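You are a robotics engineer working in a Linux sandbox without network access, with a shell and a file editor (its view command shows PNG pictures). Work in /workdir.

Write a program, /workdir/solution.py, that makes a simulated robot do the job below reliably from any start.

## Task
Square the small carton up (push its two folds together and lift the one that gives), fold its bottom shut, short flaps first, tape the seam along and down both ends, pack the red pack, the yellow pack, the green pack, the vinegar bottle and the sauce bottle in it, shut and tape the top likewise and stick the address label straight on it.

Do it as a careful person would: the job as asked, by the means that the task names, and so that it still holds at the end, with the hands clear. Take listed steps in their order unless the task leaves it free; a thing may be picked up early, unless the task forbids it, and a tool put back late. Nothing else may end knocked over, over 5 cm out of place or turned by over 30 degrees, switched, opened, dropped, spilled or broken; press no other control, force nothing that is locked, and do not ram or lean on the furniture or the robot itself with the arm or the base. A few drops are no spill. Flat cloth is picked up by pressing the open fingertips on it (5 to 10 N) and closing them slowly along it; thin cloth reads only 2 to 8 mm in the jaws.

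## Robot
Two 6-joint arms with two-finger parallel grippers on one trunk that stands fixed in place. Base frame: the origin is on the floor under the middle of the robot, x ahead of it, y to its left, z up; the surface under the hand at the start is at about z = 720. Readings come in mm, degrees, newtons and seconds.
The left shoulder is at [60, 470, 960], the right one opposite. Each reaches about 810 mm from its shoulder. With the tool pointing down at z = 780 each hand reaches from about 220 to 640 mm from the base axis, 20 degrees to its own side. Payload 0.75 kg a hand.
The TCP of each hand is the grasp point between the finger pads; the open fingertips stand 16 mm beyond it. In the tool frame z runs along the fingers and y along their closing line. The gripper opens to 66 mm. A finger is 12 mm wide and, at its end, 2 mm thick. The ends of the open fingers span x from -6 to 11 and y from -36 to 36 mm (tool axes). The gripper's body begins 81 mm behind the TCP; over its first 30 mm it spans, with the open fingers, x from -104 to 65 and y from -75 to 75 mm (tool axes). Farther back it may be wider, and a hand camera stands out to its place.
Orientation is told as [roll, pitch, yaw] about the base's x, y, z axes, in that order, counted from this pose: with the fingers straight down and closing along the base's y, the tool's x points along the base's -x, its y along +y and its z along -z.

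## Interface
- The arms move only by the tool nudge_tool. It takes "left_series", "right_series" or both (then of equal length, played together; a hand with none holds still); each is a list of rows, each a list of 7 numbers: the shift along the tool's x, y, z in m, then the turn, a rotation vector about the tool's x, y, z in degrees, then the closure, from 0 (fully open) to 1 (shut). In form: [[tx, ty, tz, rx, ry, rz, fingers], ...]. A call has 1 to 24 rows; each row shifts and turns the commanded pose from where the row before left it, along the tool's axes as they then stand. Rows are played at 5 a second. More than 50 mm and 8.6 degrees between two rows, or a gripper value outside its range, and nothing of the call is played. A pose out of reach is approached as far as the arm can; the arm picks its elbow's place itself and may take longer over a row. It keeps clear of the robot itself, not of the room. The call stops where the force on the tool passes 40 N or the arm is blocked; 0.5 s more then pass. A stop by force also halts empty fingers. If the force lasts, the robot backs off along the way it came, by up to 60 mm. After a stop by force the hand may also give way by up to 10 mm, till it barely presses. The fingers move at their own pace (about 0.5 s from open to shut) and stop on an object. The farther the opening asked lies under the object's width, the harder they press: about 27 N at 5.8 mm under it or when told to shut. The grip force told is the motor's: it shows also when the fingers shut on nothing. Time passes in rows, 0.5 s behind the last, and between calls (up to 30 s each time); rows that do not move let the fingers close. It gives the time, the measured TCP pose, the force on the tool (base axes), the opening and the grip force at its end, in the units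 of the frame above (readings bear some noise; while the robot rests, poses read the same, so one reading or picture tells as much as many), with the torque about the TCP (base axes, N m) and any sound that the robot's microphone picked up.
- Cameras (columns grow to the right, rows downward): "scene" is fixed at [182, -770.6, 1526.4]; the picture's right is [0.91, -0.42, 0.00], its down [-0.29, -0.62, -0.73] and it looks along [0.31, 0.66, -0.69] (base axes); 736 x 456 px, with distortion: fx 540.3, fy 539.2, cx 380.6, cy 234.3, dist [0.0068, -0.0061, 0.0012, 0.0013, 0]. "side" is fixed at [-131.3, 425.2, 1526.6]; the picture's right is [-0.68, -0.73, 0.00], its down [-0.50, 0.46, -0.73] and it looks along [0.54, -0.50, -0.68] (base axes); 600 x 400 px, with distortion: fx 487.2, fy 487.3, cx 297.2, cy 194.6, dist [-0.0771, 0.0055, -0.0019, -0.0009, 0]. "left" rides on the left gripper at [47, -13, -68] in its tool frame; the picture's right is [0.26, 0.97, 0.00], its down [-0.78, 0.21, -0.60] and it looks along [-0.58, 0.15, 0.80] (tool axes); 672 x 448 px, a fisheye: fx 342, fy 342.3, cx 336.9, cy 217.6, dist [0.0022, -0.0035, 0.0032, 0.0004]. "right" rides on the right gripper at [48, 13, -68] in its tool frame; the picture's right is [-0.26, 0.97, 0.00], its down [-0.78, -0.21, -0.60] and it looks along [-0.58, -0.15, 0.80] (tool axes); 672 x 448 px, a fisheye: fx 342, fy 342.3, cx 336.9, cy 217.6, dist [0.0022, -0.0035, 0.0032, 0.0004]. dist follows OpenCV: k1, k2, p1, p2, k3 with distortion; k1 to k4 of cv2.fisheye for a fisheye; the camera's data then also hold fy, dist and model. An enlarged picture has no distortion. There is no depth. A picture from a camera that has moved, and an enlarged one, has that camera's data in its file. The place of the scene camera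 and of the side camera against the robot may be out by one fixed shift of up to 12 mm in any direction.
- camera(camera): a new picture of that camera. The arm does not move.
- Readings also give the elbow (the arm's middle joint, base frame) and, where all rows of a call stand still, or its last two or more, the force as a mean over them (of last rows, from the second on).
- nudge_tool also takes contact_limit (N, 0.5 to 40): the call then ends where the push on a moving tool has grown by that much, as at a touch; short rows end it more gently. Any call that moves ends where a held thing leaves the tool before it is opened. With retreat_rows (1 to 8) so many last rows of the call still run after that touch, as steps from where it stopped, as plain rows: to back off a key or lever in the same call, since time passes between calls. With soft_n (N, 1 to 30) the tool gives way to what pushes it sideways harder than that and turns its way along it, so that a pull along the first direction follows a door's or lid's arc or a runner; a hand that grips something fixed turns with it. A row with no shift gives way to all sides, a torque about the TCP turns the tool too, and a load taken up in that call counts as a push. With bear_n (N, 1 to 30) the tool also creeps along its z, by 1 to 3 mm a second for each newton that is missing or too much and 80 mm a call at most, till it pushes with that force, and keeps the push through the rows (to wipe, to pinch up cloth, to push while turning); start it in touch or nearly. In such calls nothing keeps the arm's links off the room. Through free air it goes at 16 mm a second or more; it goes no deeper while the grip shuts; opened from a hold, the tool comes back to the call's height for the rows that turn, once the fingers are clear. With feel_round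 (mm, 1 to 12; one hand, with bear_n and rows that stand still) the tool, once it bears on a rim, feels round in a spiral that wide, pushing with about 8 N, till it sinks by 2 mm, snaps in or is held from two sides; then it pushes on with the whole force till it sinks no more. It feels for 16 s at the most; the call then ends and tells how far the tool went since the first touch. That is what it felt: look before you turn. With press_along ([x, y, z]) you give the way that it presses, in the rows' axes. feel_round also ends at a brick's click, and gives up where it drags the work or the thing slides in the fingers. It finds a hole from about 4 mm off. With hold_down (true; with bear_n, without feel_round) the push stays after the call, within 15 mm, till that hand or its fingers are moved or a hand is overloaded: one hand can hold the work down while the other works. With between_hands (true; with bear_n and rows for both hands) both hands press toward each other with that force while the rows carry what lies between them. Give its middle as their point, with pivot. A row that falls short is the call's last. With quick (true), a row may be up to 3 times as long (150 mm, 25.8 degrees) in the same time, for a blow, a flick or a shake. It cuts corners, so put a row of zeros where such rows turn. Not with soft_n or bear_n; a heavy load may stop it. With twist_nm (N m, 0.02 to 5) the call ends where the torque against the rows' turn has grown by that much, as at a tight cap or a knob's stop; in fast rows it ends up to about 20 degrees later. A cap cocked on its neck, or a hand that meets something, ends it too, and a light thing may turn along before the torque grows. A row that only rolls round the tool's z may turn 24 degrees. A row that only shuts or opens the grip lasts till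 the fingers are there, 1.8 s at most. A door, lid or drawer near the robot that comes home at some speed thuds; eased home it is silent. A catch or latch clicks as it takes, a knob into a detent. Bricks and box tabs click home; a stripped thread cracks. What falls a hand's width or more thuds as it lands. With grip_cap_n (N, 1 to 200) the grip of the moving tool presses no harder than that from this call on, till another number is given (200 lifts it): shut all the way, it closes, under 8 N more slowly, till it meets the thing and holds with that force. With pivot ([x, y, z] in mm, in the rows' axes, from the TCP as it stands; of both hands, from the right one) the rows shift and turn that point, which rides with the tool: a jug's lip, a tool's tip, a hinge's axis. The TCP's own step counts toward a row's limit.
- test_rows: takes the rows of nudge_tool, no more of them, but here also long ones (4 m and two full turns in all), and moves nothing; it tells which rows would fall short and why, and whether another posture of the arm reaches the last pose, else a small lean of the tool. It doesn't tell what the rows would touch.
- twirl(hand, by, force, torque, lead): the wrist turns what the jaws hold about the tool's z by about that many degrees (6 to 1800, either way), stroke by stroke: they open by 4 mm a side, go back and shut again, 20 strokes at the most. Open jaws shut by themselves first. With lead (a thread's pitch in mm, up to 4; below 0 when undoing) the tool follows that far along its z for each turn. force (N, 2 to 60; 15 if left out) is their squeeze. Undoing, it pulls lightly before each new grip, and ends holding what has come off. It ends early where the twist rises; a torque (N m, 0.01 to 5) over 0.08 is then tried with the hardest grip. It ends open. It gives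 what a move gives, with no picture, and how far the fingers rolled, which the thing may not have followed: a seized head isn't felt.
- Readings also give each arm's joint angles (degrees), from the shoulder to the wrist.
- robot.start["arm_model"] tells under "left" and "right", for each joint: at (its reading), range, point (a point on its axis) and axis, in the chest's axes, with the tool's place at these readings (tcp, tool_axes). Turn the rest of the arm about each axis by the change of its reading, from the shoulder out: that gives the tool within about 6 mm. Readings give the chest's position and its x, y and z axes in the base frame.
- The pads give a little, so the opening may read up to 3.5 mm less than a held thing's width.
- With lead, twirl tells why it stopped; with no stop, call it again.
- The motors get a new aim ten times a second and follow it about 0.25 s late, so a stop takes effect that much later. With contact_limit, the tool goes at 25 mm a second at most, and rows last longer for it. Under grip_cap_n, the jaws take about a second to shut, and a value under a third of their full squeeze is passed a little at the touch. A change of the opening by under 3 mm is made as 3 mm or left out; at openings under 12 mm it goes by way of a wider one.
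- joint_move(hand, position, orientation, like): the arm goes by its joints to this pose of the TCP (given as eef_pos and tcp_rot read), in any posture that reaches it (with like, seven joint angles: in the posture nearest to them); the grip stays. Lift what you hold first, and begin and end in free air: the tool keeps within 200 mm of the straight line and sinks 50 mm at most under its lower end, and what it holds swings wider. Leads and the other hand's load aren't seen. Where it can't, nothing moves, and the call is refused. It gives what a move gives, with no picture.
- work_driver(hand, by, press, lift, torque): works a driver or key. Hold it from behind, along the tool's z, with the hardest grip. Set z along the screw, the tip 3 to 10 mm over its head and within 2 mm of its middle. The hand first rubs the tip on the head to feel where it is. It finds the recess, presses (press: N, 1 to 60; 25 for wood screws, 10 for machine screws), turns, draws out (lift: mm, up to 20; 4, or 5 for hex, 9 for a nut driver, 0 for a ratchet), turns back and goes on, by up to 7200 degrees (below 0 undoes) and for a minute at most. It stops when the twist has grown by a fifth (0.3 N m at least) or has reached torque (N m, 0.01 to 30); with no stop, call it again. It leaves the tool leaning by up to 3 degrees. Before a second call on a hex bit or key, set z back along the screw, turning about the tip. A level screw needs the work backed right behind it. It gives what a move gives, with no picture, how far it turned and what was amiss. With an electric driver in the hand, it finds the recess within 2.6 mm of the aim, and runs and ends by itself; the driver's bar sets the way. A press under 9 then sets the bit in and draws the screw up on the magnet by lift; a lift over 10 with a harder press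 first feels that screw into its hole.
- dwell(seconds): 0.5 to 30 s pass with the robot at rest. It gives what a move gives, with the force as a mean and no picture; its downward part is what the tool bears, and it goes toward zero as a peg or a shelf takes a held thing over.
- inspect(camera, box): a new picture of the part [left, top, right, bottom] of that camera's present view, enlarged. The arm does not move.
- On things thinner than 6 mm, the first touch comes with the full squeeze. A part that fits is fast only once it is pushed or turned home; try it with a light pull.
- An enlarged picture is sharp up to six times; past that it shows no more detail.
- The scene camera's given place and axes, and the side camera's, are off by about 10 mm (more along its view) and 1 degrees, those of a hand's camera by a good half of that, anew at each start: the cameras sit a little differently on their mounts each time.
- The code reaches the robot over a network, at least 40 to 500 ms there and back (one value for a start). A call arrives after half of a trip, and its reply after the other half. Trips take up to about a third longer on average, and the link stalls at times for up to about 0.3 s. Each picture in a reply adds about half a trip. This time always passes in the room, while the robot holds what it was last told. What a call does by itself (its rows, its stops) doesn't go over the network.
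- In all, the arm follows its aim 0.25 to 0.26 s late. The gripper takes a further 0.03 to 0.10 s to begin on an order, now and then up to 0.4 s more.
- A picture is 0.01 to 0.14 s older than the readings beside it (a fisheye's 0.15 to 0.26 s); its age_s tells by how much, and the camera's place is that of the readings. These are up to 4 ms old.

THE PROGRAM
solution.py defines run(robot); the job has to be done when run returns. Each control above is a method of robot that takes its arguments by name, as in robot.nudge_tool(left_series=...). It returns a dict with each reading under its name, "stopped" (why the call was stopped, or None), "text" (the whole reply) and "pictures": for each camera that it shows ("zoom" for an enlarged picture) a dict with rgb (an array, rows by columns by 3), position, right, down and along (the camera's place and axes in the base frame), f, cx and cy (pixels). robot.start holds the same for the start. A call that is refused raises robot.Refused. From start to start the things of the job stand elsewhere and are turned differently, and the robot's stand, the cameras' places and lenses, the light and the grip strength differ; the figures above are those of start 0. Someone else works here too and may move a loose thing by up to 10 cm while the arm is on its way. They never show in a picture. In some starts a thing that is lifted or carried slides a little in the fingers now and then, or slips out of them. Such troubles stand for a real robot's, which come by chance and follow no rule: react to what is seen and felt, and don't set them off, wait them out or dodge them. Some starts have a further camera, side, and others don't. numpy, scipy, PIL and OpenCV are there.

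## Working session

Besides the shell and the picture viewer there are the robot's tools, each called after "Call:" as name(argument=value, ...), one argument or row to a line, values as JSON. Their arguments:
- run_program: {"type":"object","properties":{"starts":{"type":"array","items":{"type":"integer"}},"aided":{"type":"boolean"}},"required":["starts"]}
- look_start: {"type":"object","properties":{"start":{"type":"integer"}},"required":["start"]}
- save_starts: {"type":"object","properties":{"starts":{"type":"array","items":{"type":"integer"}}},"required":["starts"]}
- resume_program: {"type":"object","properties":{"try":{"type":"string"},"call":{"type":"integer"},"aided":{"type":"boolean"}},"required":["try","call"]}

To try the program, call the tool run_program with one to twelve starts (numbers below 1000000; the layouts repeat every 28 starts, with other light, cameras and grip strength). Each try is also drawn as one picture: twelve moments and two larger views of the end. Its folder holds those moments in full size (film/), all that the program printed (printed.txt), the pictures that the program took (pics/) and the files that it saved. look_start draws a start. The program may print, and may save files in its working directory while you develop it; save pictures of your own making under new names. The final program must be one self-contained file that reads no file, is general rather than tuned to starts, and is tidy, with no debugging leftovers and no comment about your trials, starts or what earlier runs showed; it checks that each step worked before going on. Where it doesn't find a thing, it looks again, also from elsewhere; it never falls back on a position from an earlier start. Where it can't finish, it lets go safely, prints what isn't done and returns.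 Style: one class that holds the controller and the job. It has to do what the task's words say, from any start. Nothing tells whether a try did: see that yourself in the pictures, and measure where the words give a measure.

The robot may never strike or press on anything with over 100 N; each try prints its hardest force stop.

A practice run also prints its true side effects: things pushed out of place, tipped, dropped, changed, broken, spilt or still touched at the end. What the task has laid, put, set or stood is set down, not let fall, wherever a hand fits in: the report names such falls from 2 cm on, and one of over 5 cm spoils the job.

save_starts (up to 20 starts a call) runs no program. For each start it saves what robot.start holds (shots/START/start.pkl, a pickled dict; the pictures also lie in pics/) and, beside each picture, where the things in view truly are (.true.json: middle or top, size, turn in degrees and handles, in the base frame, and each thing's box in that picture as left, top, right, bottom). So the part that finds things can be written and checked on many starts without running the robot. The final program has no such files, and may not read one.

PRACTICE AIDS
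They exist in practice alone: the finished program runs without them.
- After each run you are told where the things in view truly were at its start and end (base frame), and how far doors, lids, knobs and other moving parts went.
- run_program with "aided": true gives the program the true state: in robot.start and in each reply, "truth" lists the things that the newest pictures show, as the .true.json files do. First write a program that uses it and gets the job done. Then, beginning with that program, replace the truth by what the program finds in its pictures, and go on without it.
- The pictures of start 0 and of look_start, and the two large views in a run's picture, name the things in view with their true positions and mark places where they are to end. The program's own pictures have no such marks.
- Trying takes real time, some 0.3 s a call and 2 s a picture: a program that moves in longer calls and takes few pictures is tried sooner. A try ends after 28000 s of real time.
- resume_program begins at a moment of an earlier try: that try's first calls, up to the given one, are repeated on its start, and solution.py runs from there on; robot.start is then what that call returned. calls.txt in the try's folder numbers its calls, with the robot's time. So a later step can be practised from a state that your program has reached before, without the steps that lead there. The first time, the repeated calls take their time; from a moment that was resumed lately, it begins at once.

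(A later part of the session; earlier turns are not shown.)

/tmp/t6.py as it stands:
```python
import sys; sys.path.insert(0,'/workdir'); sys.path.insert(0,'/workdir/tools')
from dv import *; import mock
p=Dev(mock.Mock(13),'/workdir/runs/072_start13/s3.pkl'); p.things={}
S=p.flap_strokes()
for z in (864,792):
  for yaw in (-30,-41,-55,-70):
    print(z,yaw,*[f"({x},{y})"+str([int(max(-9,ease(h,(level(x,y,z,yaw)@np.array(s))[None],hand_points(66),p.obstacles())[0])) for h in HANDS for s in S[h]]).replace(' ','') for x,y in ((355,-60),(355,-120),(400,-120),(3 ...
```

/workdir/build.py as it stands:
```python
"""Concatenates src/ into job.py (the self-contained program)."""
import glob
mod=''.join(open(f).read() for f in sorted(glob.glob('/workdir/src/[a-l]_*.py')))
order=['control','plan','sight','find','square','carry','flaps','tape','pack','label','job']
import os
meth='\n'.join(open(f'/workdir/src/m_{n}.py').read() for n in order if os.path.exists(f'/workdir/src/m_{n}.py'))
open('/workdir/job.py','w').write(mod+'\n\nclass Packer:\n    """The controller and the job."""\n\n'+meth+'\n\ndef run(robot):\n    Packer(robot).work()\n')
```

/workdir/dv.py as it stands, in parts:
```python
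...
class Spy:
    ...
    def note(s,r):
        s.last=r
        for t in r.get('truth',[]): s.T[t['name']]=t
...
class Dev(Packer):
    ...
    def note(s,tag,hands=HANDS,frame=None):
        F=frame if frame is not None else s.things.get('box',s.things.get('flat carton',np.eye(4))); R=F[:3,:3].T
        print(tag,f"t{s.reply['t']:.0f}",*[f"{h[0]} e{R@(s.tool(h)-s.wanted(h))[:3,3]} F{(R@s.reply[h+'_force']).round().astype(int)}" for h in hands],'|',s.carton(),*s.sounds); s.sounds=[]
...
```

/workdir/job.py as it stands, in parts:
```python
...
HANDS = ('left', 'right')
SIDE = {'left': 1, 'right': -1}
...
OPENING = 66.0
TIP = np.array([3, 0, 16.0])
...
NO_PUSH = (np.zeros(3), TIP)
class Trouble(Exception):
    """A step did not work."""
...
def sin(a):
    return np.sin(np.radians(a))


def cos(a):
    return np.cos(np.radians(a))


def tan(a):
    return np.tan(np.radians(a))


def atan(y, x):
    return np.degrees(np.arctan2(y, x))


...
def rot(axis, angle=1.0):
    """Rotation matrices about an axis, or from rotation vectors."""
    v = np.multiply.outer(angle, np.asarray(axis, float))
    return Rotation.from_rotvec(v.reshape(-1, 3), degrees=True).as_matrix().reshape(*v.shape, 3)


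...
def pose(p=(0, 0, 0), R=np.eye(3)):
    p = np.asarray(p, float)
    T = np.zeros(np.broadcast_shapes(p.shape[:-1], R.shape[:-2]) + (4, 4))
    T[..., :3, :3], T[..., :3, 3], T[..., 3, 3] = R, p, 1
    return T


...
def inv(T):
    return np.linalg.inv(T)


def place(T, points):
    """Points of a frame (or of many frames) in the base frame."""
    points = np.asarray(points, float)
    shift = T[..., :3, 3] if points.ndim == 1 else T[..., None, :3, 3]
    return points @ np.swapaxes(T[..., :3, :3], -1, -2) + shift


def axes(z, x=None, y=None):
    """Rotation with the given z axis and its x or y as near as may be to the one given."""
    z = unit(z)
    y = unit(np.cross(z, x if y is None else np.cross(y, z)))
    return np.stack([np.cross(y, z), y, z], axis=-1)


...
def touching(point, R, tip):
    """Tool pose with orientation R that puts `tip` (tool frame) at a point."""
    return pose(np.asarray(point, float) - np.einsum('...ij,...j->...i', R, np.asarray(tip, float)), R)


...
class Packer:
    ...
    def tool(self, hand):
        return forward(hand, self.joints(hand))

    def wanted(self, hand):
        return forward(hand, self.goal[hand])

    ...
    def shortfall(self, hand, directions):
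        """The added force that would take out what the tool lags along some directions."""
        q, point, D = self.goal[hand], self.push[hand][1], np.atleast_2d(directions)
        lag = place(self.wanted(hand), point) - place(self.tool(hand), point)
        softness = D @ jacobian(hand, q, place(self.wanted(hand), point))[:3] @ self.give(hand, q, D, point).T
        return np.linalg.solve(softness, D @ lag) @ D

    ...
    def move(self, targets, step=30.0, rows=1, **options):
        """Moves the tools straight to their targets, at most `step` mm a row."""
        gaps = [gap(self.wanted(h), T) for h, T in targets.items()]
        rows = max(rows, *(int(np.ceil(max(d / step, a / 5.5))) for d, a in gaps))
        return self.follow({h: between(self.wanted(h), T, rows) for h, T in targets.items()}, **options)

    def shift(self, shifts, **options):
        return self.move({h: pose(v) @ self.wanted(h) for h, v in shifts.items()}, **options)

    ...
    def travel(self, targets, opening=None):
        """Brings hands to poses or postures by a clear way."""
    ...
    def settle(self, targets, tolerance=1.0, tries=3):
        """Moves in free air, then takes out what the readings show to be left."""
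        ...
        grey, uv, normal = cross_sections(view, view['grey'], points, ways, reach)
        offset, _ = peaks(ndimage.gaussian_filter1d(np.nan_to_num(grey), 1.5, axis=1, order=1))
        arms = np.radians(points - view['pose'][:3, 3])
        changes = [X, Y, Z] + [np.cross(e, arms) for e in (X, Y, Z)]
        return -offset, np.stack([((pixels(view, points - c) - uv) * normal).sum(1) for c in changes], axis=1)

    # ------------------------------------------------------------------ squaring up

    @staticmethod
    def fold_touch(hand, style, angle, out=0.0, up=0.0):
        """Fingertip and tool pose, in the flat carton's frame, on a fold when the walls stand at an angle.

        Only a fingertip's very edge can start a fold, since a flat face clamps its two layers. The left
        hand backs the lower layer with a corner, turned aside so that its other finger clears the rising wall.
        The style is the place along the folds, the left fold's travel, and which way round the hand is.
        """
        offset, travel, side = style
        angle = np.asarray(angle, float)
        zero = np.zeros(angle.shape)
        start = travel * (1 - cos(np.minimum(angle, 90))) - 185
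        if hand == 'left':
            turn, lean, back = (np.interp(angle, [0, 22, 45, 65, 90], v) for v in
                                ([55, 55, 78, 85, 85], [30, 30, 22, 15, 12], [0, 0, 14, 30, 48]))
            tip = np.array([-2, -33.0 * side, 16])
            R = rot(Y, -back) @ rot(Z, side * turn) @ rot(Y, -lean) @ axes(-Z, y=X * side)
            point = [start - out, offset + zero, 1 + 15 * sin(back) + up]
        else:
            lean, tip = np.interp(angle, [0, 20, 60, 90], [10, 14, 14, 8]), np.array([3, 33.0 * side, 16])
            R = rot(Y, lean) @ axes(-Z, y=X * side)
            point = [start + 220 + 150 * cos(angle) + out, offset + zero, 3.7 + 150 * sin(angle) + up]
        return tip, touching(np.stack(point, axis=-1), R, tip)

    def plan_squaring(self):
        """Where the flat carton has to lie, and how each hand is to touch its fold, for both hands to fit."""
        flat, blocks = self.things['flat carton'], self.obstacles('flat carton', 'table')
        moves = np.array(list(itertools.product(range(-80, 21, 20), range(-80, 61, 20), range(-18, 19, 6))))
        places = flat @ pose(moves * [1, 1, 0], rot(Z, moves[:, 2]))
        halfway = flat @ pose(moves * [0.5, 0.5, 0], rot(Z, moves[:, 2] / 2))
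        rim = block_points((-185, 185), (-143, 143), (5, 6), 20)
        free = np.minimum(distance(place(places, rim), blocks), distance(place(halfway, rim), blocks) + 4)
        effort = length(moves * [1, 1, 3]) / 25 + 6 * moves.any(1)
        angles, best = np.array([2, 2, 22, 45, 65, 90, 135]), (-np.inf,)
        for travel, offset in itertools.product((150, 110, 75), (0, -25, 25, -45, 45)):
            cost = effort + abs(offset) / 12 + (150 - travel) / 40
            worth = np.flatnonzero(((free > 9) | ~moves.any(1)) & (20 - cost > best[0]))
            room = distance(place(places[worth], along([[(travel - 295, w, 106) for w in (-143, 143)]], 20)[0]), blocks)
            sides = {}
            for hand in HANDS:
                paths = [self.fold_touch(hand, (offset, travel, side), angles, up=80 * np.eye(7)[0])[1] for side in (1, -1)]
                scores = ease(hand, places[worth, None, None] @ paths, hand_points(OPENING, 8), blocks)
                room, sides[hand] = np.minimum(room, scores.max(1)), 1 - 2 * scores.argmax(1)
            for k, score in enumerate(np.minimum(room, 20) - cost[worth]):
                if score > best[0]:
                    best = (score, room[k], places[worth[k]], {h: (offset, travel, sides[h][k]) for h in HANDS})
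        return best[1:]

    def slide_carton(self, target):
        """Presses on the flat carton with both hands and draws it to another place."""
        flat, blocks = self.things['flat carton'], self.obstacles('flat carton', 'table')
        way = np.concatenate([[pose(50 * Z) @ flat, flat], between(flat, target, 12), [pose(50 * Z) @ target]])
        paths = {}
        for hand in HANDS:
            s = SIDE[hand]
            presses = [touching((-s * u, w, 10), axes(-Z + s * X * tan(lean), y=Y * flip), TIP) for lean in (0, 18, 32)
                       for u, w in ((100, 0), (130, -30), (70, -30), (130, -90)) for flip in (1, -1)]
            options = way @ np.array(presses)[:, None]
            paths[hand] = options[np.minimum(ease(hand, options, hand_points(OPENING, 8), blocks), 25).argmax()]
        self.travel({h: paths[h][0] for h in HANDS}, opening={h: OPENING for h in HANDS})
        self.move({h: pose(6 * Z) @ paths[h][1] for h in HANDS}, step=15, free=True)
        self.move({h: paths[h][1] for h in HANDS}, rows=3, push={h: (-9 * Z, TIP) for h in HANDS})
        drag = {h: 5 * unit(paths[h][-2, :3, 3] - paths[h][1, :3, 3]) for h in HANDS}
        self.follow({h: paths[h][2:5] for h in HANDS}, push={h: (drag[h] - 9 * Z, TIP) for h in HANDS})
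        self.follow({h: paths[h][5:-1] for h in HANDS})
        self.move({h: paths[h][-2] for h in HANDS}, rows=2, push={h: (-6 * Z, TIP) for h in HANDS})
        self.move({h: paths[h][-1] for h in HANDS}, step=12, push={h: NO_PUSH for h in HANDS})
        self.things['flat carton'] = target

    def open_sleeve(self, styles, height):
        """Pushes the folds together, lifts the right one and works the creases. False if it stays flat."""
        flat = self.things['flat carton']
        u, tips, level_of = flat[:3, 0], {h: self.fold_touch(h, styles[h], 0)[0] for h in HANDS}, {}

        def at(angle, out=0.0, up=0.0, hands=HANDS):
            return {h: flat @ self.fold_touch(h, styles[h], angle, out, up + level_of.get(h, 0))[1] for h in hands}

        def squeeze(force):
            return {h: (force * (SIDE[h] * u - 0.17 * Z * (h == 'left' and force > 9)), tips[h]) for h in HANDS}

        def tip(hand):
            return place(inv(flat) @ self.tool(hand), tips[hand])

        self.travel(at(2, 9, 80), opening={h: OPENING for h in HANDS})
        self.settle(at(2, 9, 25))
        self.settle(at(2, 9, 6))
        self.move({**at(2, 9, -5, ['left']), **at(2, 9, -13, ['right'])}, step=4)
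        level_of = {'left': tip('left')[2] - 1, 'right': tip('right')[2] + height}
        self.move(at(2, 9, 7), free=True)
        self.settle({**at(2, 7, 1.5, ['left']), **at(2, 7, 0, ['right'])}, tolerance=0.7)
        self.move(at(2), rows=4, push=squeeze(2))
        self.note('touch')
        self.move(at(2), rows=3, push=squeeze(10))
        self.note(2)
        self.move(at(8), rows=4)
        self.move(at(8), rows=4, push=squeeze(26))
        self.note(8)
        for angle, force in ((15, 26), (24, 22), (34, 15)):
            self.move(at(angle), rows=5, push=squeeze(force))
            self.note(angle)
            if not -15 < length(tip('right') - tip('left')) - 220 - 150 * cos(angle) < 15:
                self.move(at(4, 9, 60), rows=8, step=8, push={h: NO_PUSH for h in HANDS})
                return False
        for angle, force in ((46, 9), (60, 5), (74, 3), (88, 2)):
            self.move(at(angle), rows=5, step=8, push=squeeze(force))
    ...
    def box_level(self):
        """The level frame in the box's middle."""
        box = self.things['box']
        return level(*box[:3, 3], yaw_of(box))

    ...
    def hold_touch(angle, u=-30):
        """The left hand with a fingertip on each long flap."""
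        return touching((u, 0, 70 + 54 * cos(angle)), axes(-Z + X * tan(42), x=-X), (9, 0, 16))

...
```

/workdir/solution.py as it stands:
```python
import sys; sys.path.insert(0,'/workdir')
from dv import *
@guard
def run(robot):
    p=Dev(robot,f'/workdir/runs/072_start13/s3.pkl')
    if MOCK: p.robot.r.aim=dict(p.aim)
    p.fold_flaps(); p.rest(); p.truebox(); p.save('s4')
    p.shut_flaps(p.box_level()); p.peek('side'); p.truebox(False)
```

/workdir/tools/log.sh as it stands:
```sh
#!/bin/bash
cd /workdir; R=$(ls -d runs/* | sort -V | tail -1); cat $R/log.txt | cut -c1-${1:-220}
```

Call:
resume_program(
  try="072_start13",
  call=94,
  aided=true,
)

```text
start 13: the program ran to its end; ended at 265 s after 80 calls; force stops 1, the hardest at 40 N; side effects: none; picture: runs/075_start13/film.png
truly, at the start (base frame, mm): small carton middle [396.0, 50.0, 722.0], turned -91.0 degrees; red pack middle [400.0, 326.0, 782.0], turned 91.0 degrees; small carton inside top [334.0, 52.0, 798.0], turned -91.0 degrees; yellow pack middle [325.0, 320.0, 782.0], turned 94.0 degrees; green pack middle [250.0, 314.0, 782.0], turned 97.0 degrees; vinegar bottle middle [363.0, 418.0, 772.0], turned 94.0 degrees; sauce bottle middle [273.0, 411.0, 772.0], turned 94.0 degrees; address label middle [442.0, -327.0, 795.0], turned -86.0 degrees; small carton front bottom flap middle [289.0, 53.0, 722.0], turned to 0.0 degrees (shut 90.0, open 0.0); small carton left bottom flap middle [294.0, 88.0, 728.0], turned to 0.0 degrees (shut 90.0, open 0.0); small carton back bottom flap middle [286.0, -97.0, 731.0], turned to 0.0 degrees (shut 90.0, open 0.0); small carton left wall middle [396.0, 85.0, 728.0], turned to 2.0 degrees (shut 90.0, open 0.0); small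 carton back wall middle [392.0, -100.0, 731.0], turned to 178.0 degrees (shut 90.0, open 0.0); small carton right bottom flap middle [289.0, -132.0, 724.0], turned to -0.0 degrees (shut 90.0, open 0.0); sampler tray middle [322.0, 360.0, 727.0], turned 94.0 degrees; small carton right wall middle [391.0, -135.0, 724.0], turned to 2.0 degrees (shut 90.0, open 0.0)
truly, at the end (base frame, mm): small carton middle [294.0, -251.0, 864.0], turned -22.0 degrees; red pack middle [400.0, 326.0, 782.0], turned 91.0 degrees; small carton inside top [323.0, -180.0, 926.0], turned -22.0 degrees; yellow pack middle [325.0, 320.0, 782.0], turned 94.0 degrees; green pack middle [250.0, 314.0, 782.0], turned 97.0 degrees; vinegar bottle middle [363.0, 418.0, 772.0], turned 94.0 degrees; sauce bottle middle [273.0, 411.0, 772.0], turned 94.0 degrees; address label middle [442.0, -327.0, 795.0], turned -86.0 degrees; small carton front bottom flap middle [296.0, -246.0, 970.0], turned to 8.5 degrees (shut 90.0, open 0.0); small carton right bottom flap middle [393.0, -208.0, 940.0], turned to 71.4 degrees (shut 90.0, open 0.0); small carton left bottom flap middle [253.0, -152.0, 940.0], turned to 71.8 degrees (shut 90.0, open 0.0); small carton back bottom flap middle [351.0, -109.0, 970.0], turned to 0.8 degrees (shut 90.0, open 0.0); small carton right wall middle [426.0, -222.0, 864.0], turned to 89.9 degrees (shut 90.0, open 0.0); small carton left wall middle [219.0, -138.0, 864.0], turned to 89.9 degrees (shut 90.0, open 0.0); small carton back wall middle [351.0, -109.0, 864.0], turned to 90.1 degrees (shut 90.0, open 0.0); small carton front top flap middle [294.0, -251.0, 758.0], turned to 0.6 degrees (shut 90.0, open 0.0)
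truly, parts that move: small carton front bottom flap turns from 90 (shut) to 0 (open) degrees: 0 at the start, 0 to 48.6 on the way, 8.5 at the end; small carton left bottom flap turns from 90 (shut) to 0 (open) degrees: 0 at the start, 0 to 103.8 on the way, 71.8 at the end; small carton back bottom flap turns from 90 (shut) to 0 (open) degrees: 0 at the start, 0 to 14.8 on the way, 0.8 at the end; small carton left wall turns from 90 (shut) to 0 (open) degrees: 2 at the start, 2 to 91.4 on the way, 89.9 at the end; small carton back wall turns from 90 (shut) to 0 (open) degrees: 178 at the start, 88.6 to 178 on the way, 90.1 at the end; small carton right bottom flap turns from 90 (shut) to 0 (open) degrees: -0 at the start, -0 to 99.9 on the way, 71.4 at the end; small carton right wall turns from 90 (shut) to 0 (open) degrees: 2 at the start, 2 to 91.4 on the way, 89.9 at the end; small carton front top flap turns from 90 (shut) to 0 (open) degrees: 0.5 at the start, -0.9 to 1.5 on the way, 0.6 at the end
```

```bash
cd /workdir && tools/log.sh 260 | sed 's/np.int64//g'
```

```text
(98, [0, 0]) t177 l e[ 0.3  0.8 -3.6] F[ 2 -2  5] r e[-2.8  0.3 -1.4] F[-1  2  4] | lbf:98 lw:88 rbf:98 rw:88 c[311, -169, 864] -43 90
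(98, [0, 0]) t178 l e[ 0.2  0.9 -4. ] F[ 3 -1  5] r e[-2.7  0.2 -1.7] F[-1  1  4] | lbf:98 lw:88 rbf:98 rw:88 c[311, -169, 864] -43 90
('roll', 50) t192 l e[-0.5  1.2 -7.5] F[1 0 3] r e[ 0.3  1.7 -1.4] F[-1 -1 12] | btf:1 fbf:4 lbf:102 lw:88 rbf:98 rw:88 c[311, -169, 864] -43 90
('roll', 62) t193 l e[-0.6  1.  -7.7] F[1 0 3] r e[ 0.2  1.6 -1.6] F[-1 -2 11] | fbf:13 lbf:102 lw:88 rbf:97 rw:88 c[311, -169, 864] -43 90
('roll', 72) t194 l e[-0.7  1.2 -8. ] F[0 0 3] r e[ 0.3  1.6 -2. ] F[-2 -4 12] | btf:1 fbf:22 lbf:103 lw:88 rbf:96 rw:88 c[311, -169, 864] -43 90
('roll', 82) t196 l e[-0.8  1.6 -8.3] F[0 1 4] r e[ 0.2  1.6 -2.9] F[ 0 -4 13] | btf:1 fbf:32 lbf:103 lw:88 rbf:97 rw:88 c[311, -169, 864] -43 90
('roll', 90) t197 l e[-0.9  1.7 -8.6] F[0 0 3] r e[ 0.1  1.  -3.7] F[ 0 -3 12] | btf:1 fbf:39 lbf:103 lw:88 rbf:97 rw:88 c[311, -169, 864] -43 90
('roll', 97) t199 l e[-0.6  2.4 -8.8] F[-1  1  3] r e[-0.3  1.  -3.3] F[-2 -6 10] | btf:1 fbf:43 lbf:104 lw:88 rbf:97 rw:88 c[312, -169, 864] -43 90
('roll', 104) t200 l e[-0.5  2.7 -9.1] F[-1  0  4] r e[-1.   2.  -1.9] F[-1 -5 14] | btf:2 fbf:48 lbf:104 lw:88 rbf:95 rw:88 c[312, -168, 864] -43 90
left off t204 l e[2.1 1.8 0.6] F[ 0  0 -2] r e[-1.   2.3 -1.8] F[-1 -3 14] | fbf:48 ftf:-1 lbf:88 lw:88 rbf:95 rw:88 c[312, -168, 864] -43 90
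((-4), [0]) t215 l e[ 0.3 -0.1  2.9] F[-7  0 -1] | fbf:48 ftf:-1 lbf:88 lw:88 rbf:95 rw:88 c[312, -168, 864] -43 90
((4), [0]) t216 l e[0.4 2.9 3.2] F[-4  3  0] | bbf:3 fbf:48 ftf:-1 lbf:88 lw:88 rbf:95 rw:88 c[312, -168, 864] -43 90
((12), [0]) t217 l e[1.1 1.5 3. ] F[-5  5  1] | bbf:11 fbf:49 lbf:88 lw:88 rbf:95 rw:88 c[312, -168, 864] -43 90
((20), [1]) t218 l e[1.3 0.9 4.2] F[-2  6  2] | bbf:13 fbf:47 ftf:1 lbf:89 lw:87 rbf:94 rw:87 c[309, -172, 864] -41 90
((28), [2]) t219 l e[1.7 4.9 1.9] F[-5  6  2] | bbf:15 fbf:46 ftf:1 lbf:89 lw:87 rbf:94 rw:87 c[307, -174, 864] -40 90
((36), [2]) t221 l e[ 1.8  4.3 -0.9] F[0 7 5] | bbf:13 fbf:26 ftf:2 lbf:89 lw:87 rbf:94 rw:87 c[303, -183, 865] -35 90
((44), [3]) t222 l e[ 0.3  9.6 -8. ] F[-1  6  4] | bbf:13 fbf:26 lbf:88 lw:87 rbf:94 rw:87 c[302, -187, 866] -33 90
((52), [4]) t223 l e[ 2.4 15.6 -7.2] F[0 8 5] | bbf:13 fbf:26 lbf:88 lw:87 rbf:94 rw:87 c[301, -188, 866] -33 90
((60), [4]) t224 l e[  3.9  21.9 -10.1] F[-1  8  6] | bbf:11 fbf:26 lbf:88 lw:87 rbf:94 rw:87 c[301, -190, 866] -32 90
((68), [3]) t226 l e[  3.5  24.1 -14. ] F[1 6 4] | bbf:5 fbf:26 lbf:88 lw:87 rbf:94 rw:87 c[301, -197, 868] -30 90
((76), [1]) t227 l e[  4.   27.2 -11.7] F[1 7 5] | bbf:4 btf:-1 fbf:26 lbf:88 lw:87 rbf:94 rw:87 c[301, -198, 869] -30 90
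((84), [-1]) t228 l e[ 5.2 29.2 -8.4] F[-2  6  6] | bbf:3 btf:-1 fbf:26 lbf:88 lw:87 rbf:94 rw:87 c[301, -198, 869] -30 90
(90, [-3]) t229 l e[ 6.  30.1 -6.7] F[-2  6  4] | bbf:2 btf:-1 fbf:26 lbf:88 lw:87 rbf:94 rw:87 c[301, -198, 869] -30 90
(90, [-3]) t230 l e[ 6.1 29.9 -6.8] F[-5  6  4] | bbf:2 btf:-1 fbf:26 lbf:88 lw:87 rbf:94 rw:87 c[301, -198, 869] -30 90
out t236 l e[-3.   1.9 -7.7] F[1 1 2] r e[-0.1 -0.2  0.8] F[-4 -4  0] | bbf:1 fbf:9 lbf:72 lw:90 rbf:73 rw:90 c[299, -241, 864] -7 90
((16), [0]) t246 r e[-0.2  1.5  1.3] F[-1 -4 -1] | bbf:1 fbf:9 lbf:72 lw:90 rbf:73 rw:90 c[299, -241, 864] -7 90
((24), [0]) t247 r e[0.6 0.4 0.6] F[ 0 -3 -1] | bbf:1 fbf:9 lbf:72 lw:90 rbf:73 rw:90 c[299, -241, 864] -7 90
((32), [0]) t248 r e[-0.5  1.5  0.1] F[-1 -3 -1] | bbf:1 fbf:9 lbf:72 lw:90 rbf:73 rw:90 c[299, -241, 864] -7 90
((40), [-3]) t250 r e[-0.3  1.6 -0.9] F[-1 -4  1] | bbf:1 fbf:9 lbf:72 lw:90 rbf:73 rw:90 c[299, -241, 864] -7 90
((48), [-3]) t251 r e[-0.6  1.1 -0.7] F[-1 -4  0] | bbf:1 fbf:9 lbf:72 lw:90 rbf:73 rw:90 c[299, -241, 864] -7 90
((56), [-3]) t252 r e[ 0.6  0.3 -0.4] F[-1 -3 -1] | bbf:1 fbf:9 lbf:72 lw:90 rbf:73 rw:90 c[299, -241, 864] -7 90
((64), [-3]) t253 r e[ 0.6  0.6 -0.9] F[-1 -2  0] | bbf:1 fbf:9 lbf:72 lw:90 rbf:73 rw:90 c[299, -241, 864] -7 90
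((72), [1]) t254 r e[-1.   0.9  5.6] F[-1 -5  9] | bbf:1 btf:2 fbf:9 lbf:72 lw:90 rbf:73 rw:90 c[299, -238, 864] -7 90
((80), [8]) t256 r e[-1.7  2.1 13.5] F[ 0 -4 23] | bbf:1 btf:4 fbf:9 lbf:72 lw:90 rbf:73 rw:90 c[300, -236, 864] -7 90
((88), [8]) t257 r e[-2.   3.6 21.7] F[-1 -5 38] | bbf:1 btf:6 fbf:9 lbf:72 lw:90 rbf:73 rw:90 c[300, -234, 864] -7 90
   STOP stopped in row 2 (right hand): the force on the tool passed its limit at 40 N (the readings are from after the stop); the commanded pose is 
(90, [8]) t258 r e[0. 0. 0.] F[-1 -3  5] | bbf:1 btf:6 fbf:9 lbf:72 lw:90 rbf:73 rw:90 c[300, -233, 864] -6 90
(90, [8]) t259 r e[-1.2  4.  23.1] F[-4 -9 37] | bbf:1 btf:6 fbf:9 lbf:72 lw:90 rbf:73 rw:90 c[300, -233, 864] -6 90
box at [ 322.1 -181.5  864. ] -22 off by [ 13.8 -76.7   0. ] 20 | bbf:1 fbf:8 ftf:1 lbf:72 lw:90 rbf:71 rw:90 c[294, -251, 864] -22 90
SAVED s4 call 174 t 265
Traceback (most recent call last):
  File "/workdir/dv.py", line 65, in run
    try: f(robot)
         ~^^^^^^^
  File "solution.py", line 8, in run
    p.shut_flaps(p.box_level()); p.peek('side'); p.truebox(False)
    ~~~~~~~~~~~~^^^^^^^^^^^^^^^
  File "/workdir/job.py", line 1000, in shut_flaps
    self.travel({'left': pose(50 * Z) @ box @ self.hold_touch(42)}, opening={'left': OPENING})
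    ~~~~~~~~~~~^^^^^^^^^^^^^^^^^^^^^^^^^^^^^^^^^^^^^^^^^^^^^^^^^^^^^^^^^^^^^^^^^^^^^^^^^^^^^^^
  File "/workdir/job.py", line 562, in travel
    raise Trouble('a place is out of reach')
job.Trouble: a place is out of reach
```

```bash
cd /workdir && python3 - <<'E'
s=open('/workdir/src/m_flaps.py').read()
a=s.index("    @staticmethod\n    def flap_touch"); b=s.index("    @staticmethod\n    def hold_touch")
s=s[:a]+'''    @staticmethod
    def flap_touch(hinge, inward, R, tip, angle, radius):
        """Tool pose that puts a fingertip on a flap folded by an angle, that fingertip, and the way it pushes."""
        radial, normal = sin(angle) * inward + cos(angle) * Z, cos(angle) * inward - sin(angle) * Z
        return touching(hinge + radius * radial - 2 * normal, R, tip), tip, normal

    def short_touch(self, hand, angle):
        s = SIDE[hand]
        R = axes(-Z + s * X * tan(25) - s * Y * tan(8), y=-X)
        return self.flap_touch(np.array([-110 * s, 0, 64]), s * X, R, (3, 18 * s, 16), angle, 56 - angle / 45)

    def far_touch(self, angle, lean=22, opening=OPENING):
        R = axes(-Z - Y * tan(lean) + X * tan(32), y=Y)
        return self.flap_touch(np.array([0, 75, 68]), -Y, R, (3, opening / 2, 16), angle, 61 - angle / 13)

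    @staticmethod
    def straddle(roll):
        """The right hand across the near flap's end: one finger lies on the short flap, the other rolls over."""
        across = sin(roll) * np.array([-sin(29), 0, cos(29)]) - cos(roll) * Y
        return touching((75, -42, 63), axes((-cos(29), 0, -sin(29)), y=across), (3, -34, 16))

    def flap_strokes(self):
        """The poses that each hand goes through in folding the flaps, stroke by stroke."""
        strokes = {h: [[self.short_touch(h, a)[0] for a in (-12, 45, 98)]] for h in HANDS}
        strokes['left'].append([self.far_touch(a)[0] for a in (-12, 45, 82)] + [self.far_touch(90, 0, 44)[0]])
        strokes['right'].append([pose(90 * Z) @ self.straddle(35), *map(self.straddle, (35, 70, 104)),
                                 self.straddle(90) @ pose(-80 * Z)])
        return strokes

    def come_down(self, targets, height, opening):
        """Brings hands to poses in free air from straight above."""
        above = {h: pose(height * Z) @ T for h, T in targets.items()}
        self.travel(above, opening=dict.fromkeys(targets, opening))
        self.settle(above, tolerance=2)
        self.settle(targets, tolerance=2)

    def leave_short_flap(self, box, hand):
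        self.move({hand: box @ self.short_touch(hand, 45)[0]}, step=10, push={hand: NO_PUSH})
        self.move({hand: box @ pose((-25 * SIDE[hand], 0, 70)) @ self.short_touch(hand, 20)[0]},
                  opening={hand: OPENING}, free=True)

    def fold_short_flaps(self, box):
        """Both hands fold a short flap each and stay on them."""
        self.come_down({h: box @ self.short_touch(h, -12)[0] for h in HANDS}, 50, 36)
        for angle in (-4, 4, 12, 20, 28, 36, 44, 52, 60, 75, 90, 97):
            touches = {h: self.short_touch(h, angle) for h in HANDS}
            force = np.interp(angle, [0, 15, 90], [0, 6, 4])
            self.move({h: box @ t[0] for h, t in touches.items()}, rows=3,
                      push={h: (force * box[:3, :3] @ t[2], t[1]) for h, t in touches.items()})
        self.note('short', frame=box)

    def fold_near_flap(self, box):
        """The right hand takes its short flap again from the end and rolls the near flap over it."""
        self.leave_short_flap(box, 'right')
        self.come_down({'right': pose(32 * Z) @ box @ self.straddle(35)}, 60, OPENING)
        self.move({'right': box @ self.straddle(35)}, rows=7, push={'right': (-14 * Z, TIP)})
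        for roll in (50, 62, 72, 82, 90, 97, 104):
            force = np.interp(roll, [50, 85], [0, 3]) * box[:3, 1] - 15 * Z
            self.move({'right': box @ self.straddle(roll)}, rows=4, push={'right': (force, TIP)})
        self.note('near', frame=box)

    def fold_far_flap(self, box):
        """The left hand folds the far flap, adding force as it lags; its pad bears down so that the box stays."""
        self.leave_short_flap(box, 'left')
        self.come_down({'left': box @ self.far_touch(-12)[0]}, 55, OPENING)
        extra = 0.0
        for angle in (-3, 4, 10, 17, 25, 34, 44, 54, 64, 73, 80):
            T, tip, normal = self.far_touch(angle)
            normal = box[:3, :3] @ normal
            force = np.interp(angle, [0, 12], [0, 6]) + extra
            down = min(0.9, tan(90 - max(angle, 1))) * np.cross(box[:3, 0], normal)
            self.move({'left': box @ T}, rows=3, push={'left': (force * (normal + down), tip)})
            if angle > 8:
                extra = np.clip(extra + 0.7 * self.shortfall('left', normal) @ normal, -2, 4)
            self.note(('far', angle, round(extra)), ['left'], frame=box)

    def fold_flaps(self):
        """Folds the upper flaps, short ones first, and creases them.

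        A long flap jams on short ones that have sprung back, so these are held down till it lies over them.
        """
        box = self.box_level()
        self.fold_short_flaps(box)
        self.fold_near_flap(box)
        self.fold_far_flap(box)
        self.move({'right': pose(3 * Z) @ box @ self.straddle(92)}, rows=5, push={'right': NO_PUSH})
        self.move({'right': self.wanted('right') @ pose(-80 * Z)}, step=10)
        self.shift({'right': 50 * Z})
        self.note('out', frame=box)
        for angle, lean, opening, force in ((82, 14, 58, 12), (85, 6, 50, 15), (90, 0, 44, 18), (90, 0, 44, 18),
                                            (72, 0, 50, 6), (58, 0, 58, 0), (42, 0, 66, 0)):
            self.move({'left': box @ self.far_touch(angle, lean, opening)[0]}, rows=4, opening={'left': opening},
                      push={'left': (-force * Z, TIP)})
            self.note(angle, ['left'], frame=box)
        self.shift({'left': 60 * Z})

'''+s[b:]
s=s.replace("""        self.travel({'left': pose(50 * Z) @ box @ self.hold_touch(42)}, opening={'left': OPENING})
        self.settle({'left': pose(12 * Z) @ box @ self.hold_touch(42)}, tolerance=2)
""","""        self.come_down({'left': pose(12 * Z) @ box @ self.hold_touch(42)}, 40, OPENING)
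""")
open('/workdir/src/m_flaps.py','w').write(s)
E
python3 build.py; python3 mock.py 13 | grep -v " e\["; python3 -c "
from job import *
n=cos(20)*-Y-sin(20)*Z; print(np.cross(X,n))"; python3 /tmp/t6.py
```

```text
Traceback (most recent call last):
  File "/workdir/dv.py", line 65, in run
    try: f(robot)
         ~^^^^^^^
  File "/workdir/solution.py", line 7, in run
    p.fold_flaps(); p.rest(); p.truebox(); p.save('s4')
    ~~~~~~~~~~~~^^
  File "/workdir/job.py", line 1005, in fold_flaps
    self.shift({'left': 60 * Z})
    ~~~~~~~~~~^^^^^^^^^^^^^^^^^^
  File "/workdir/job.py", line 501, in shift
    return self.move({h: pose(v) @ self.wanted(h) for h, v in shifts.items()}, **options)
           ~~~~~~~~~^^^^^^^^^^^^^^^^^^^^^^^^^^^^^^^^^^^^^^^^^^^^^^^^^^^^^^^^^^^^^^^^^^^^^
  File "/workdir/job.py", line 498, in move
    return self.follow({h: between(self.wanted(h), T, rows) for h, T in targets.items()}, **options)
           ~~~~~~~~~~~^^^^^^^^^^^^^^^^^^^^^^^^^^^^^^^^^^^^^^^^^^^^^^^^^^^^^^^^^^^^^^^^^^^^^^^^^^^^^^
  File "/workdir/job.py", line 492, in follow
    return self.drive({h: inverse(h, np.array(T), np.sign(self.goal[h][4])) for h, T in poses.items()}, **options)
           ~~~~~~~~~~^^^^^^^^^^^^^^^^^^^^^^^^^^^^^^^^^^^^^^^^^^^^^^^^^^^^^^^^^^^^^^^^^^^^^^^^^^^^^^^^^^^^^^^^^^^^^
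  File "/workdir/job.py", line 458, in drive
    raise Trouble(f'a pose is out of the {hand} arm\'s reach')
job.Trouble: a pose is out of the left arm's reach
start 13 calls 73 pics 0 t 85
[ 0.          0.34202014 -0.93969262]
864 -30 (355,-60)[75,61,50,-9] (355,-120)[60,37,57,-3] (400,-120)[50,-9,37,-9] (355,-170)[-9,-9,59,-5]
864 -41 (355,-60)[81,65,73,30] (355,-120)[64,47,75,24] (400,-120)[54,26,62,10] (355,-170)[29,-9,74,18]
864 -55 (355,-60)[82,73,96,61] (355,-120)[65,52,95,51] (400,-120)[53,-9,85,43] (355,-170)[36,-9,92,43]
864 -70 (355,-60)[83,59,93,90] (355,-120)[60,-9,94,77] (400,-120)[45,-9,102,73] (355,-170)[18,-9,96,66]
792 -30 (355,-60)[64,39,58,11] (355,-120)[53,34,72,11] (400,-120)[45,21,52,-9] (355,-170)[26,-9,81,9]
792 -41 (355,-60)[58,44,74,42] (355,-120)[57,41,86,37] (400,-120)[48,30,70,24] (355,-170)[33,-9,94,32]
792 -55 (355,-60)[60,52,85,71] (355,-120)[57,46,92,65] (400,-120)[47,35,84,56] (355,-170)[35,12,93,57]
792 -70 (355,-60)[72,53,72,89] (355,-120)[53,26,72,91] (400,-120)[41,-9,81,83] (355,-170)[29,-9,74,81]
```

```bash
cd /workdir && python3 - <<'E'
s=open('/workdir/src/m_flaps.py').read()
s=s.replace("        self.shift({'left': 60 * Z})\n","        self.move({'left': self.wanted('left') @ pose(-50 * Z)})\n")
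open('/workdir/src/m_flaps.py','w').write(s)
E
python3 build.py; python3 mock.py 13 | grep -v " e\["
```

```text
SAVED s4 call 169 t 89
start 13 calls 90 pics 1 t 105
```

Call:
resume_program(
  try="072_start13",
  call=94,
  aided=true,
)

```text
start 13: the program ran to its end; ended at 258 s after 79 calls; force stops 0; side effects: sampler back bottom is still touched; sampler front bottom is still touched; picture: runs/076_start13/film.png
truly, at the start (base frame, mm): small carton middle [396.0, 50.0, 722.0], turned -91.0 degrees; red pack middle [400.0, 326.0, 782.0], turned 91.0 degrees; small carton inside top [334.0, 52.0, 798.0], turned -91.0 degrees; yellow pack middle [325.0, 320.0, 782.0], turned 94.0 degrees; green pack middle [250.0, 314.0, 782.0], turned 97.0 degrees; vinegar bottle middle [363.0, 418.0, 772.0], turned 94.0 degrees; sauce bottle middle [273.0, 411.0, 772.0], turned 94.0 degrees; address label middle [442.0, -327.0, 795.0], turned -86.0 degrees; small carton front bottom flap middle [289.0, 53.0, 722.0], turned to 0.0 degrees (shut 90.0, open 0.0); small carton left bottom flap middle [294.0, 88.0, 728.0], turned to 0.0 degrees (shut 90.0, open 0.0); small carton back bottom flap middle [286.0, -97.0, 731.0], turned to 0.0 degrees (shut 90.0, open 0.0); small carton left wall middle [396.0, 85.0, 728.0], turned to 2.0 degrees (shut 90.0, open 0.0); small carton back wall middle [392.0, -100.0, 731.0], turned to 178.0 degrees (shut 90.0, open 0.0); small carton right bottom flap middle [289.0, -132.0, 724.0], turned to -0.0 degrees (shut 90.0, open 0.0); sampler tray middle [322.0, 360.0, 727.0], turned 94.0 degrees; small carton right wall middle [391.0, -135.0, 724.0], turned to 2.0 degrees (shut 90.0, open 0.0)
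truly, at the end (base frame, mm): small carton middle [260.0, -199.0, 864.0], turned -45.0 degrees; red pack middle [400.0, 326.0, 782.0], turned 91.0 degrees; yellow pack middle [325.0, 320.0, 782.0], turned 94.0 degrees; green pack middle [250.0, 314.0, 782.0], turned 97.0 degrees; vinegar bottle middle [363.0, 418.0, 772.0], turned 94.0 degrees; sauce bottle middle [273.0, 411.0, 772.0], turned 94.0 degrees; address label middle [442.0, -327.0, 795.0], turned -86.0 degrees; small carton left bottom flap middle [262.0, -92.0, 934.0], turned to 81.8 degrees (shut 90.0, open 0.0); small carton front bottom flap middle [269.0, -190.0, 968.0], turned to 19.4 degrees (shut 90.0, open 0.0); small carton back bottom flap middle [364.0, -95.0, 970.0], turned to 10.9 degrees (shut 90.0, open 0.0); small carton right bottom flap middle [367.0, -196.0, 934.0], turned to 81.3 degrees (shut 90.0, open 0.0); small carton left wall middle [235.0, -66.0, 864.0], turned to 89.8 degrees (shut 90.0, open 0.0); small carton back wall middle [369.0, -90.0, 864.0], turned to 90.2 degrees (shut 90.0, open 0.0); small carton right wall middle [394.0, -223.0, 864.0], turned to 89.8 degrees (shut 90.0, open 0.0); small carton left top flap middle [235.0, -66.0, 761.0], turned to 0.0 degrees (shut 90.0, open 0.0); small carton front top flap middle [261.0, -198.0, 758.0], turned to 1.9 degrees (shut 90.0, open 0.0)
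truly, parts that move: small carton front bottom flap turns from 90 (shut) to 0 (open) degrees: 0 at the start, 0 to 49.1 on the way, 19.4 at the end; small carton left bottom flap turns from 90 (shut) to 0 (open) degrees: 0 at the start, 0 to 97.4 on the way, 81.8 at the end; small carton back bottom flap turns from 90 (shut) to 0 (open) degrees: 0 at the start, 0 to 19.9 on the way, 10.9 at the end; small carton left wall turns from 90 (shut) to 0 (open) degrees: 2 at the start, 2 to 91.4 on the way, 89.8 at the end; small carton back wall turns from 90 (shut) to 0 (open) degrees: 178 at the start, 88.6 to 178 on the way, 90.2 at the end; small carton right bottom flap turns from 90 (shut) to 0 (open) degrees: -0 at the start, -0 to 100.2 on the way, 81.3 at the end; small carton right wall turns from 90 (shut) to 0 (open) degrees: 2 at the start, 2 to 91.4 on the way, 89.8 at the end; small carton front top flap turns from 90 (shut) to 0 (open) degrees: 0.5 at the start, -1.3 to 1.9 on the way, 1.9 at the end
```

```bash
cd /workdir && tools/log.sh 260 | sed 's/np.int64//g'
```

```text
short t176 l e[ 0.9 -0.3  2. ] F[ 3 -1  6] r e[-3.3  1.7  1.1] F[-1  1  4] | lbf:92 lw:88 rbf:94 rw:88 c[311, -169, 864] -42 90
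near t199 l e[ 0.2  2.4 -4.1] F[0 1 3] r e[-0.9  0.1 -1.6] F[ 0 -4 11] | btf:2 fbf:47 lbf:97 lw:88 rbf:95 rw:88 c[312, -168, 864] -43 90
('far', -3, 0) t210 l e[0.2 1.  3.4] F[-7  2 -2] | fbf:47 ftf:-1 lbf:88 lw:88 rbf:95 rw:88 c[313, -167, 864] -43 90
('far', 4, 0) t212 l e[0.7 3.4 2.6] F[-7  4  0] | bbf:4 fbf:47 ftf:-1 lbf:88 lw:88 rbf:95 rw:88 c[313, -167, 864] -43 90
('far', 10, 0) t213 l e[1.5 3.  0.2] F[-6  6  1] | bbf:10 fbf:48 ftf:-1 lbf:88 lw:88 rbf:95 rw:88 c[313, -167, 864] -43 90
('far', 17, 1) t214 l e[ 2.8  6.9 -2.1] F[-7  6  4] | bbf:14 fbf:48 ftf:-1 lbf:88 lw:88 rbf:95 rw:88 c[312, -168, 864] -43 90
('far', 25, 3) t215 l e[ 4.4 13.6 -3.3] F[-5  6  5] | bbf:14 fbf:48 lbf:88 lw:88 rbf:95 rw:88 c[312, -168, 864] -43 90
('far', 34, 4) t216 l e[ 7.2 20.6 -6.4] F[-7  7  6] | bbf:18 fbf:48 lbf:88 lw:88 rbf:95 rw:88 c[312, -168, 864] -43 90
('far', 44, 4) t218 l e[ 9.  30.  -8.8] F[ 0  6 10] | bbf:18 fbf:48 lbf:88 lw:88 rbf:95 rw:88 c[311, -169, 864] -43 90
('far', 54, 4) t219 l e[10.2 37.4 -6.2] F[ 1  7 11] | bbf:18 fbf:48 lbf:88 lw:88 rbf:95 rw:88 c[311, -169, 864] -43 90
('far', 64, 4) t220 l e[13.2 44.1 -5.6] F[-2  8  9] | bbf:16 fbf:49 ftf:1 lbf:89 lw:88 rbf:95 rw:88 c[311, -170, 864] -43 90
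('far', 73, 4) t222 l e[14.9 47.7 -2.5] F[ 1  9 11] | bbf:15 fbf:49 lbf:89 lw:87 rbf:95 rw:87 c[310, -170, 864] -42 90
('far', 80, 4) t223 l e[16.1 48.8 -1.4] F[ 2  8 12] | bbf:10 btf:-2 fbf:48 lbf:89 lw:87 rbf:95 rw:87 c[308, -172, 864] -42 90
out t228 l e[ -1.    5.5 -15.9] F[2 1 6] r e[ 1.8  0.1 -1.4] F[ 0  2 -2] | bbf:4 btf:-2 fbf:24 lbf:84 lw:90 rbf:82 rw:90 c[266, -197, 864] -46 90
82 t229 l e[ -1.8   4.9 -13.4] F[-8  4  3] | bbf:9 btf:-2 fbf:23 lbf:84 lw:89 rbf:82 rw:89 c[260, -195, 864] -48 90
85 t230 l e[ -2.9   3.9 -10.8] F[-10   5   8] | bbf:15 btf:-2 fbf:23 lbf:84 lw:89 rbf:82 rw:89 c[260, -196, 864] -48 90
90 t232 l e[-3.3  1.6 -6.1] F[-11   5  15] | bbf:20 btf:-2 fbf:20 lbf:82 lw:90 rbf:82 rw:90 c[260, -198, 864] -48 90
90 t233 l e[-3.1  1.4 -6.2] F[-11   4  16] | bbf:20 btf:-2 fbf:20 lbf:82 lw:90 rbf:82 rw:90 c[260, -198, 864] -48 90
72 t235 l e[ -1.2   1.8 -14.3] F[-6  3 -2] | bbf:8 fbf:20 lbf:82 lw:90 rbf:82 rw:90 c[260, -199, 864] -48 90
58 t236 l e[ 0.5  0.  -9.8] F[-4  2 -2] | bbf:8 fbf:20 lbf:82 lw:90 rbf:82 rw:90 c[260, -199, 864] -48 90
42 t238 l e[1.  1.6 0.4] F[ 1  0 -1] | bbf:8 fbf:20 lbf:82 lw:90 rbf:82 rw:90 c[260, -199, 864] -48 90
box at [ 315.7 -148.8  864. ] -48 off by [-12.8 -56.7   0. ] -6 | bbf:8 fbf:20 lbf:82 rbf:82 rw:90 c[260, -199, 864] -48 90
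SAVED s4 call 160 t 242
50 t252 l e[-0.5  1.3 -1.1] F[1 0 3] | bbf:7 fbf:20 lbf:82 lw:90 rbf:82 rw:90 c[259, -200, 864] -47 89
58 t253 l e[ -2.5   2.5 -12.6] F[ 1 -1  3] | bbf:7 fbf:20 lbf:82 lw:90 rbf:82 rw:90 c[260, -199, 864] -45 90
66 t254 l e[ -3.5   2.  -17.9] F[-1  1  3] | bbf:7 fbf:20 lbf:82 lw:90 rbf:82 rw:90 c[261, -199, 864] -45 90
75 t255 l e[ -3.4  -2.7 -10.4] F[-3 -1 16] | bbf:10 fbf:20 lbf:82 lw:90 rbf:82 rw:90 c[261, -199, 864] -45 90
85 t256 l e[-2.7 -3.5 -0.5] F[-4 -1 24] | bbf:11 fbf:19 lbf:82 lw:90 rbf:81 rw:90 c[261, -199, 864] -45 90
90 t258 l e[-2.2 -4.5  4.7] F[-7  1 32] | bbf:11 fbf:19 lbf:82 lw:90 rbf:81 rw:90 c[260, -199, 864] -45 90
box at [ 313. -146.  864.] -45 off by [-3.9 -0.1  0. ] 3 | bbf:11 fbf:19 lbf:82 lw:90 rbf:81 rw:90 c[260, -199, 864] -45 90
```

```bash
cd /workdir && python3 - <<'E'
s=open('/workdir/src/m_flaps.py').read()
a=s.index("    @staticmethod\n    def straddle"); b=s.index("    def come_down")
s=s[:a]+'''    @staticmethod
    def straddle(hand, roll):
        """A hand across a long flap's end: one finger lies on the short flap, the other rolls over the long one."""
        across = sin(roll) * np.array([-sin(29), 0, cos(29)]) - cos(roll) * Y
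        T = touching((75, -42, 63), axes((-cos(29), 0, -sin(29)), y=across), (3, -34, 16))
        return pose(R=rot(Z, 180 * (hand == 'left'))) @ T

    def flap_strokes(self):
        """The poses that each hand goes through in folding the flaps, stroke by stroke."""
        strokes = {h: [[self.short_touch(h, a)[0] for a in (-12, 45, 98)],
                       [pose(90 * Z) @ self.straddle(h, 35), *(self.straddle(h, roll) for roll in (35, 70, 104)),
                        self.straddle(h, 80) @ pose(-80 * Z)]] for h in HANDS}
        strokes['left'].append([self.far_touch(a)[0] for a in (10, 45, 82)] + [self.far_touch(90, 0, 44)[0]])
        return strokes

'''+s[b:]
a=s.index("    def leave_short_flap"); b=s.index("        for angle, lean, opening, force in")
s=s[:a]+'''    def fold_short_flaps(self, box):
        """Both hands crease a short flap each."""
        self.come_down({h: box @ self.short_touch(h, -12)[0] for h in HANDS}, 50, 36)
        for angle in (-4, 4, 12, 20, 28, 36, 44, 52, 60, 75, 90, 97):
            touches = {h: self.short_touch(h, angle) for h in HANDS}
            force = np.interp(angle, [0, 15, 90], [0, 6, 4])
            self.move({h: box @ t[0] for h, t in touches.items()}, rows=3,
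                      push={h: (force * box[:3, :3] @ t[2], t[1]) for h, t in touches.items()})
        self.note('short', frame=box)
        self.move({h: box @ self.short_touch(h, 45)[0] for h in HANDS}, step=10, push=dict.fromkeys(HANDS, NO_PUSH))
        self.move({h: box @ pose((-25 * SIDE[h], 0, 70)) @ self.short_touch(h, 20)[0] for h in HANDS},
                  opening=dict.fromkeys(HANDS, OPENING), free=True)

    def start_long_flaps(self, box):
        """The hands hold the short flaps down from the ends and roll the long ones half over them."""
        self.come_down({h: pose(32 * Z) @ box @ self.straddle(h, 35) for h in HANDS}, 60, OPENING)
        self.move({h: box @ self.straddle(h, 35) for h in HANDS}, rows=7, push=dict.fromkeys(HANDS, (-13 * Z, TIP)))
        for roll in (50, 62, 72, 82, 90, 97, 104):
            inward = np.interp(roll, [50, 85], [0, 3.5]) * box[:3, 1]
            self.move({h: box @ self.straddle(h, roll) for h in HANDS}, rows=4,
                      push={h: (-SIDE[h] * inward - 14 * Z, TIP) for h in HANDS})
            if roll>70: self.note(('roll',roll), frame=box)

    def leave_straddle(self, box, hand, roll):
        self.move({hand: box @ self.straddle(hand, roll)}, rows=5, push={hand: (-6 * Z, TIP)})
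        self.move({hand: pose(4 * Z) @ box @ self.straddle(hand, roll)}, rows=3, push={hand: NO_PUSH})
        self.move({hand: self.wanted(hand) @ pose(-80 * Z)}, step=10)
        self.shift({hand: 50 * Z}, free=True)

    def fold_far_flap(self, box):
        """The left hand folds the far flap down, adding force as it lags; its pad bears down so that the box stays."""
        self.come_down({'left': box @ self.far_touch(10)[0]}, 55, OPENING)
        angle, extra = 16.0, 0.0
        for _ in range(20):
            angle = min(angle + 9, 80)
            T, tip, normal = self.far_touch(angle)
            normal = box[:3, :3] @ normal
            force = np.interp(angle, [25, 48], [0, 8]) + extra
            down = min(0.6, tan(90 - angle)) * np.cross(box[:3, 0], normal)
            self.move({'left': box @ T}, rows=3, push={'left': (force * (normal + down), tip)})
            at = place(inv(box) @ self.tool('left'), tip)
            reached = atan(75 - at[1], at[2] - 68) + 2
            extra = np.clip(extra + 0.7 * self.shortfall('left', normal) @ normal, -3, 5)
            self.note(('far', round(angle), round(reached), round(extra)), ['left'], frame=box)
            if reached > 74:
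                return
            angle = min(angle, reached + 2)
        raise Trouble('the far flap does not fold')

    def fold_flaps(self):
        """Folds the upper flaps, short ones first, and creases them.

        A long flap jams on short ones that have sprung back, so these are held down till it lies over them.
        """
        box = self.box_level()
        self.fold_short_flaps(box)
        self.start_long_flaps(box)
        self.leave_straddle(box, 'left', 62)
        self.note('left out', frame=box)
        self.fold_far_flap(box)
        self.leave_straddle(box, 'right', 92)
        self.note('out', frame=box)
'''+s[b:]
open('/workdir/src/m_flaps.py','w').write(s)
E
python3 build.py; python3 mock.py 13 | grep -v " e\["; python3 /tmp/t6.py
```

```text
SAVED s4 call 166 t 90
start 13 calls 87 pics 1 t 106
864 -30 (355,-60)[75,56,61,50,-3] (355,-120)[60,60,37,57,-1] (400,-120)[50,51,-9,37,-9] (355,-170)[-9,65,-9,59,-4]
864 -41 (355,-60)[81,27,65,73,30] (355,-120)[64,31,47,75,24] (400,-120)[54,21,26,62,11] (355,-170)[29,35,-9,74,18]
864 -55 (355,-60)[82,-9,73,96,61] (355,-120)[65,-9,52,95,51] (400,-120)[53,-9,-9,85,44] (355,-170)[36,-2,-9,92,43]
864 -70 (355,-60)[83,-9,66,93,91] (355,-120)[60,-9,-9,94,78] (400,-120)[45,-9,-9,102,73] (355,-170)[18,-9,-9,96,66]
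792 -30 (355,-60)[64,40,39,58,13] (355,-120)[53,40,34,72,13] (400,-120)[45,51,21,52,-9] (355,-170)[26,40,-9,81,10]
792 -41 (355,-60)[58,26,44,74,43] (355,-120)[57,31,41,86,38] (400,-120)[48,21,30,70,25] (355,-170)[33,36,-9,94,33]
792 -55 (355,-60)[60,-9,52,85,71] (355,-120)[57,-6,46,92,65] (400,-120)[47,-9,35,84,57] (355,-170)[35,-2,12,93,58]
792 -70 (355,-60)[72,-9,53,72,89] (355,-120)[53,-9,35,72,91] (400,-120)[41,-9,-9,81,83] (355,-170)[29,-9,-9,74,81]
```

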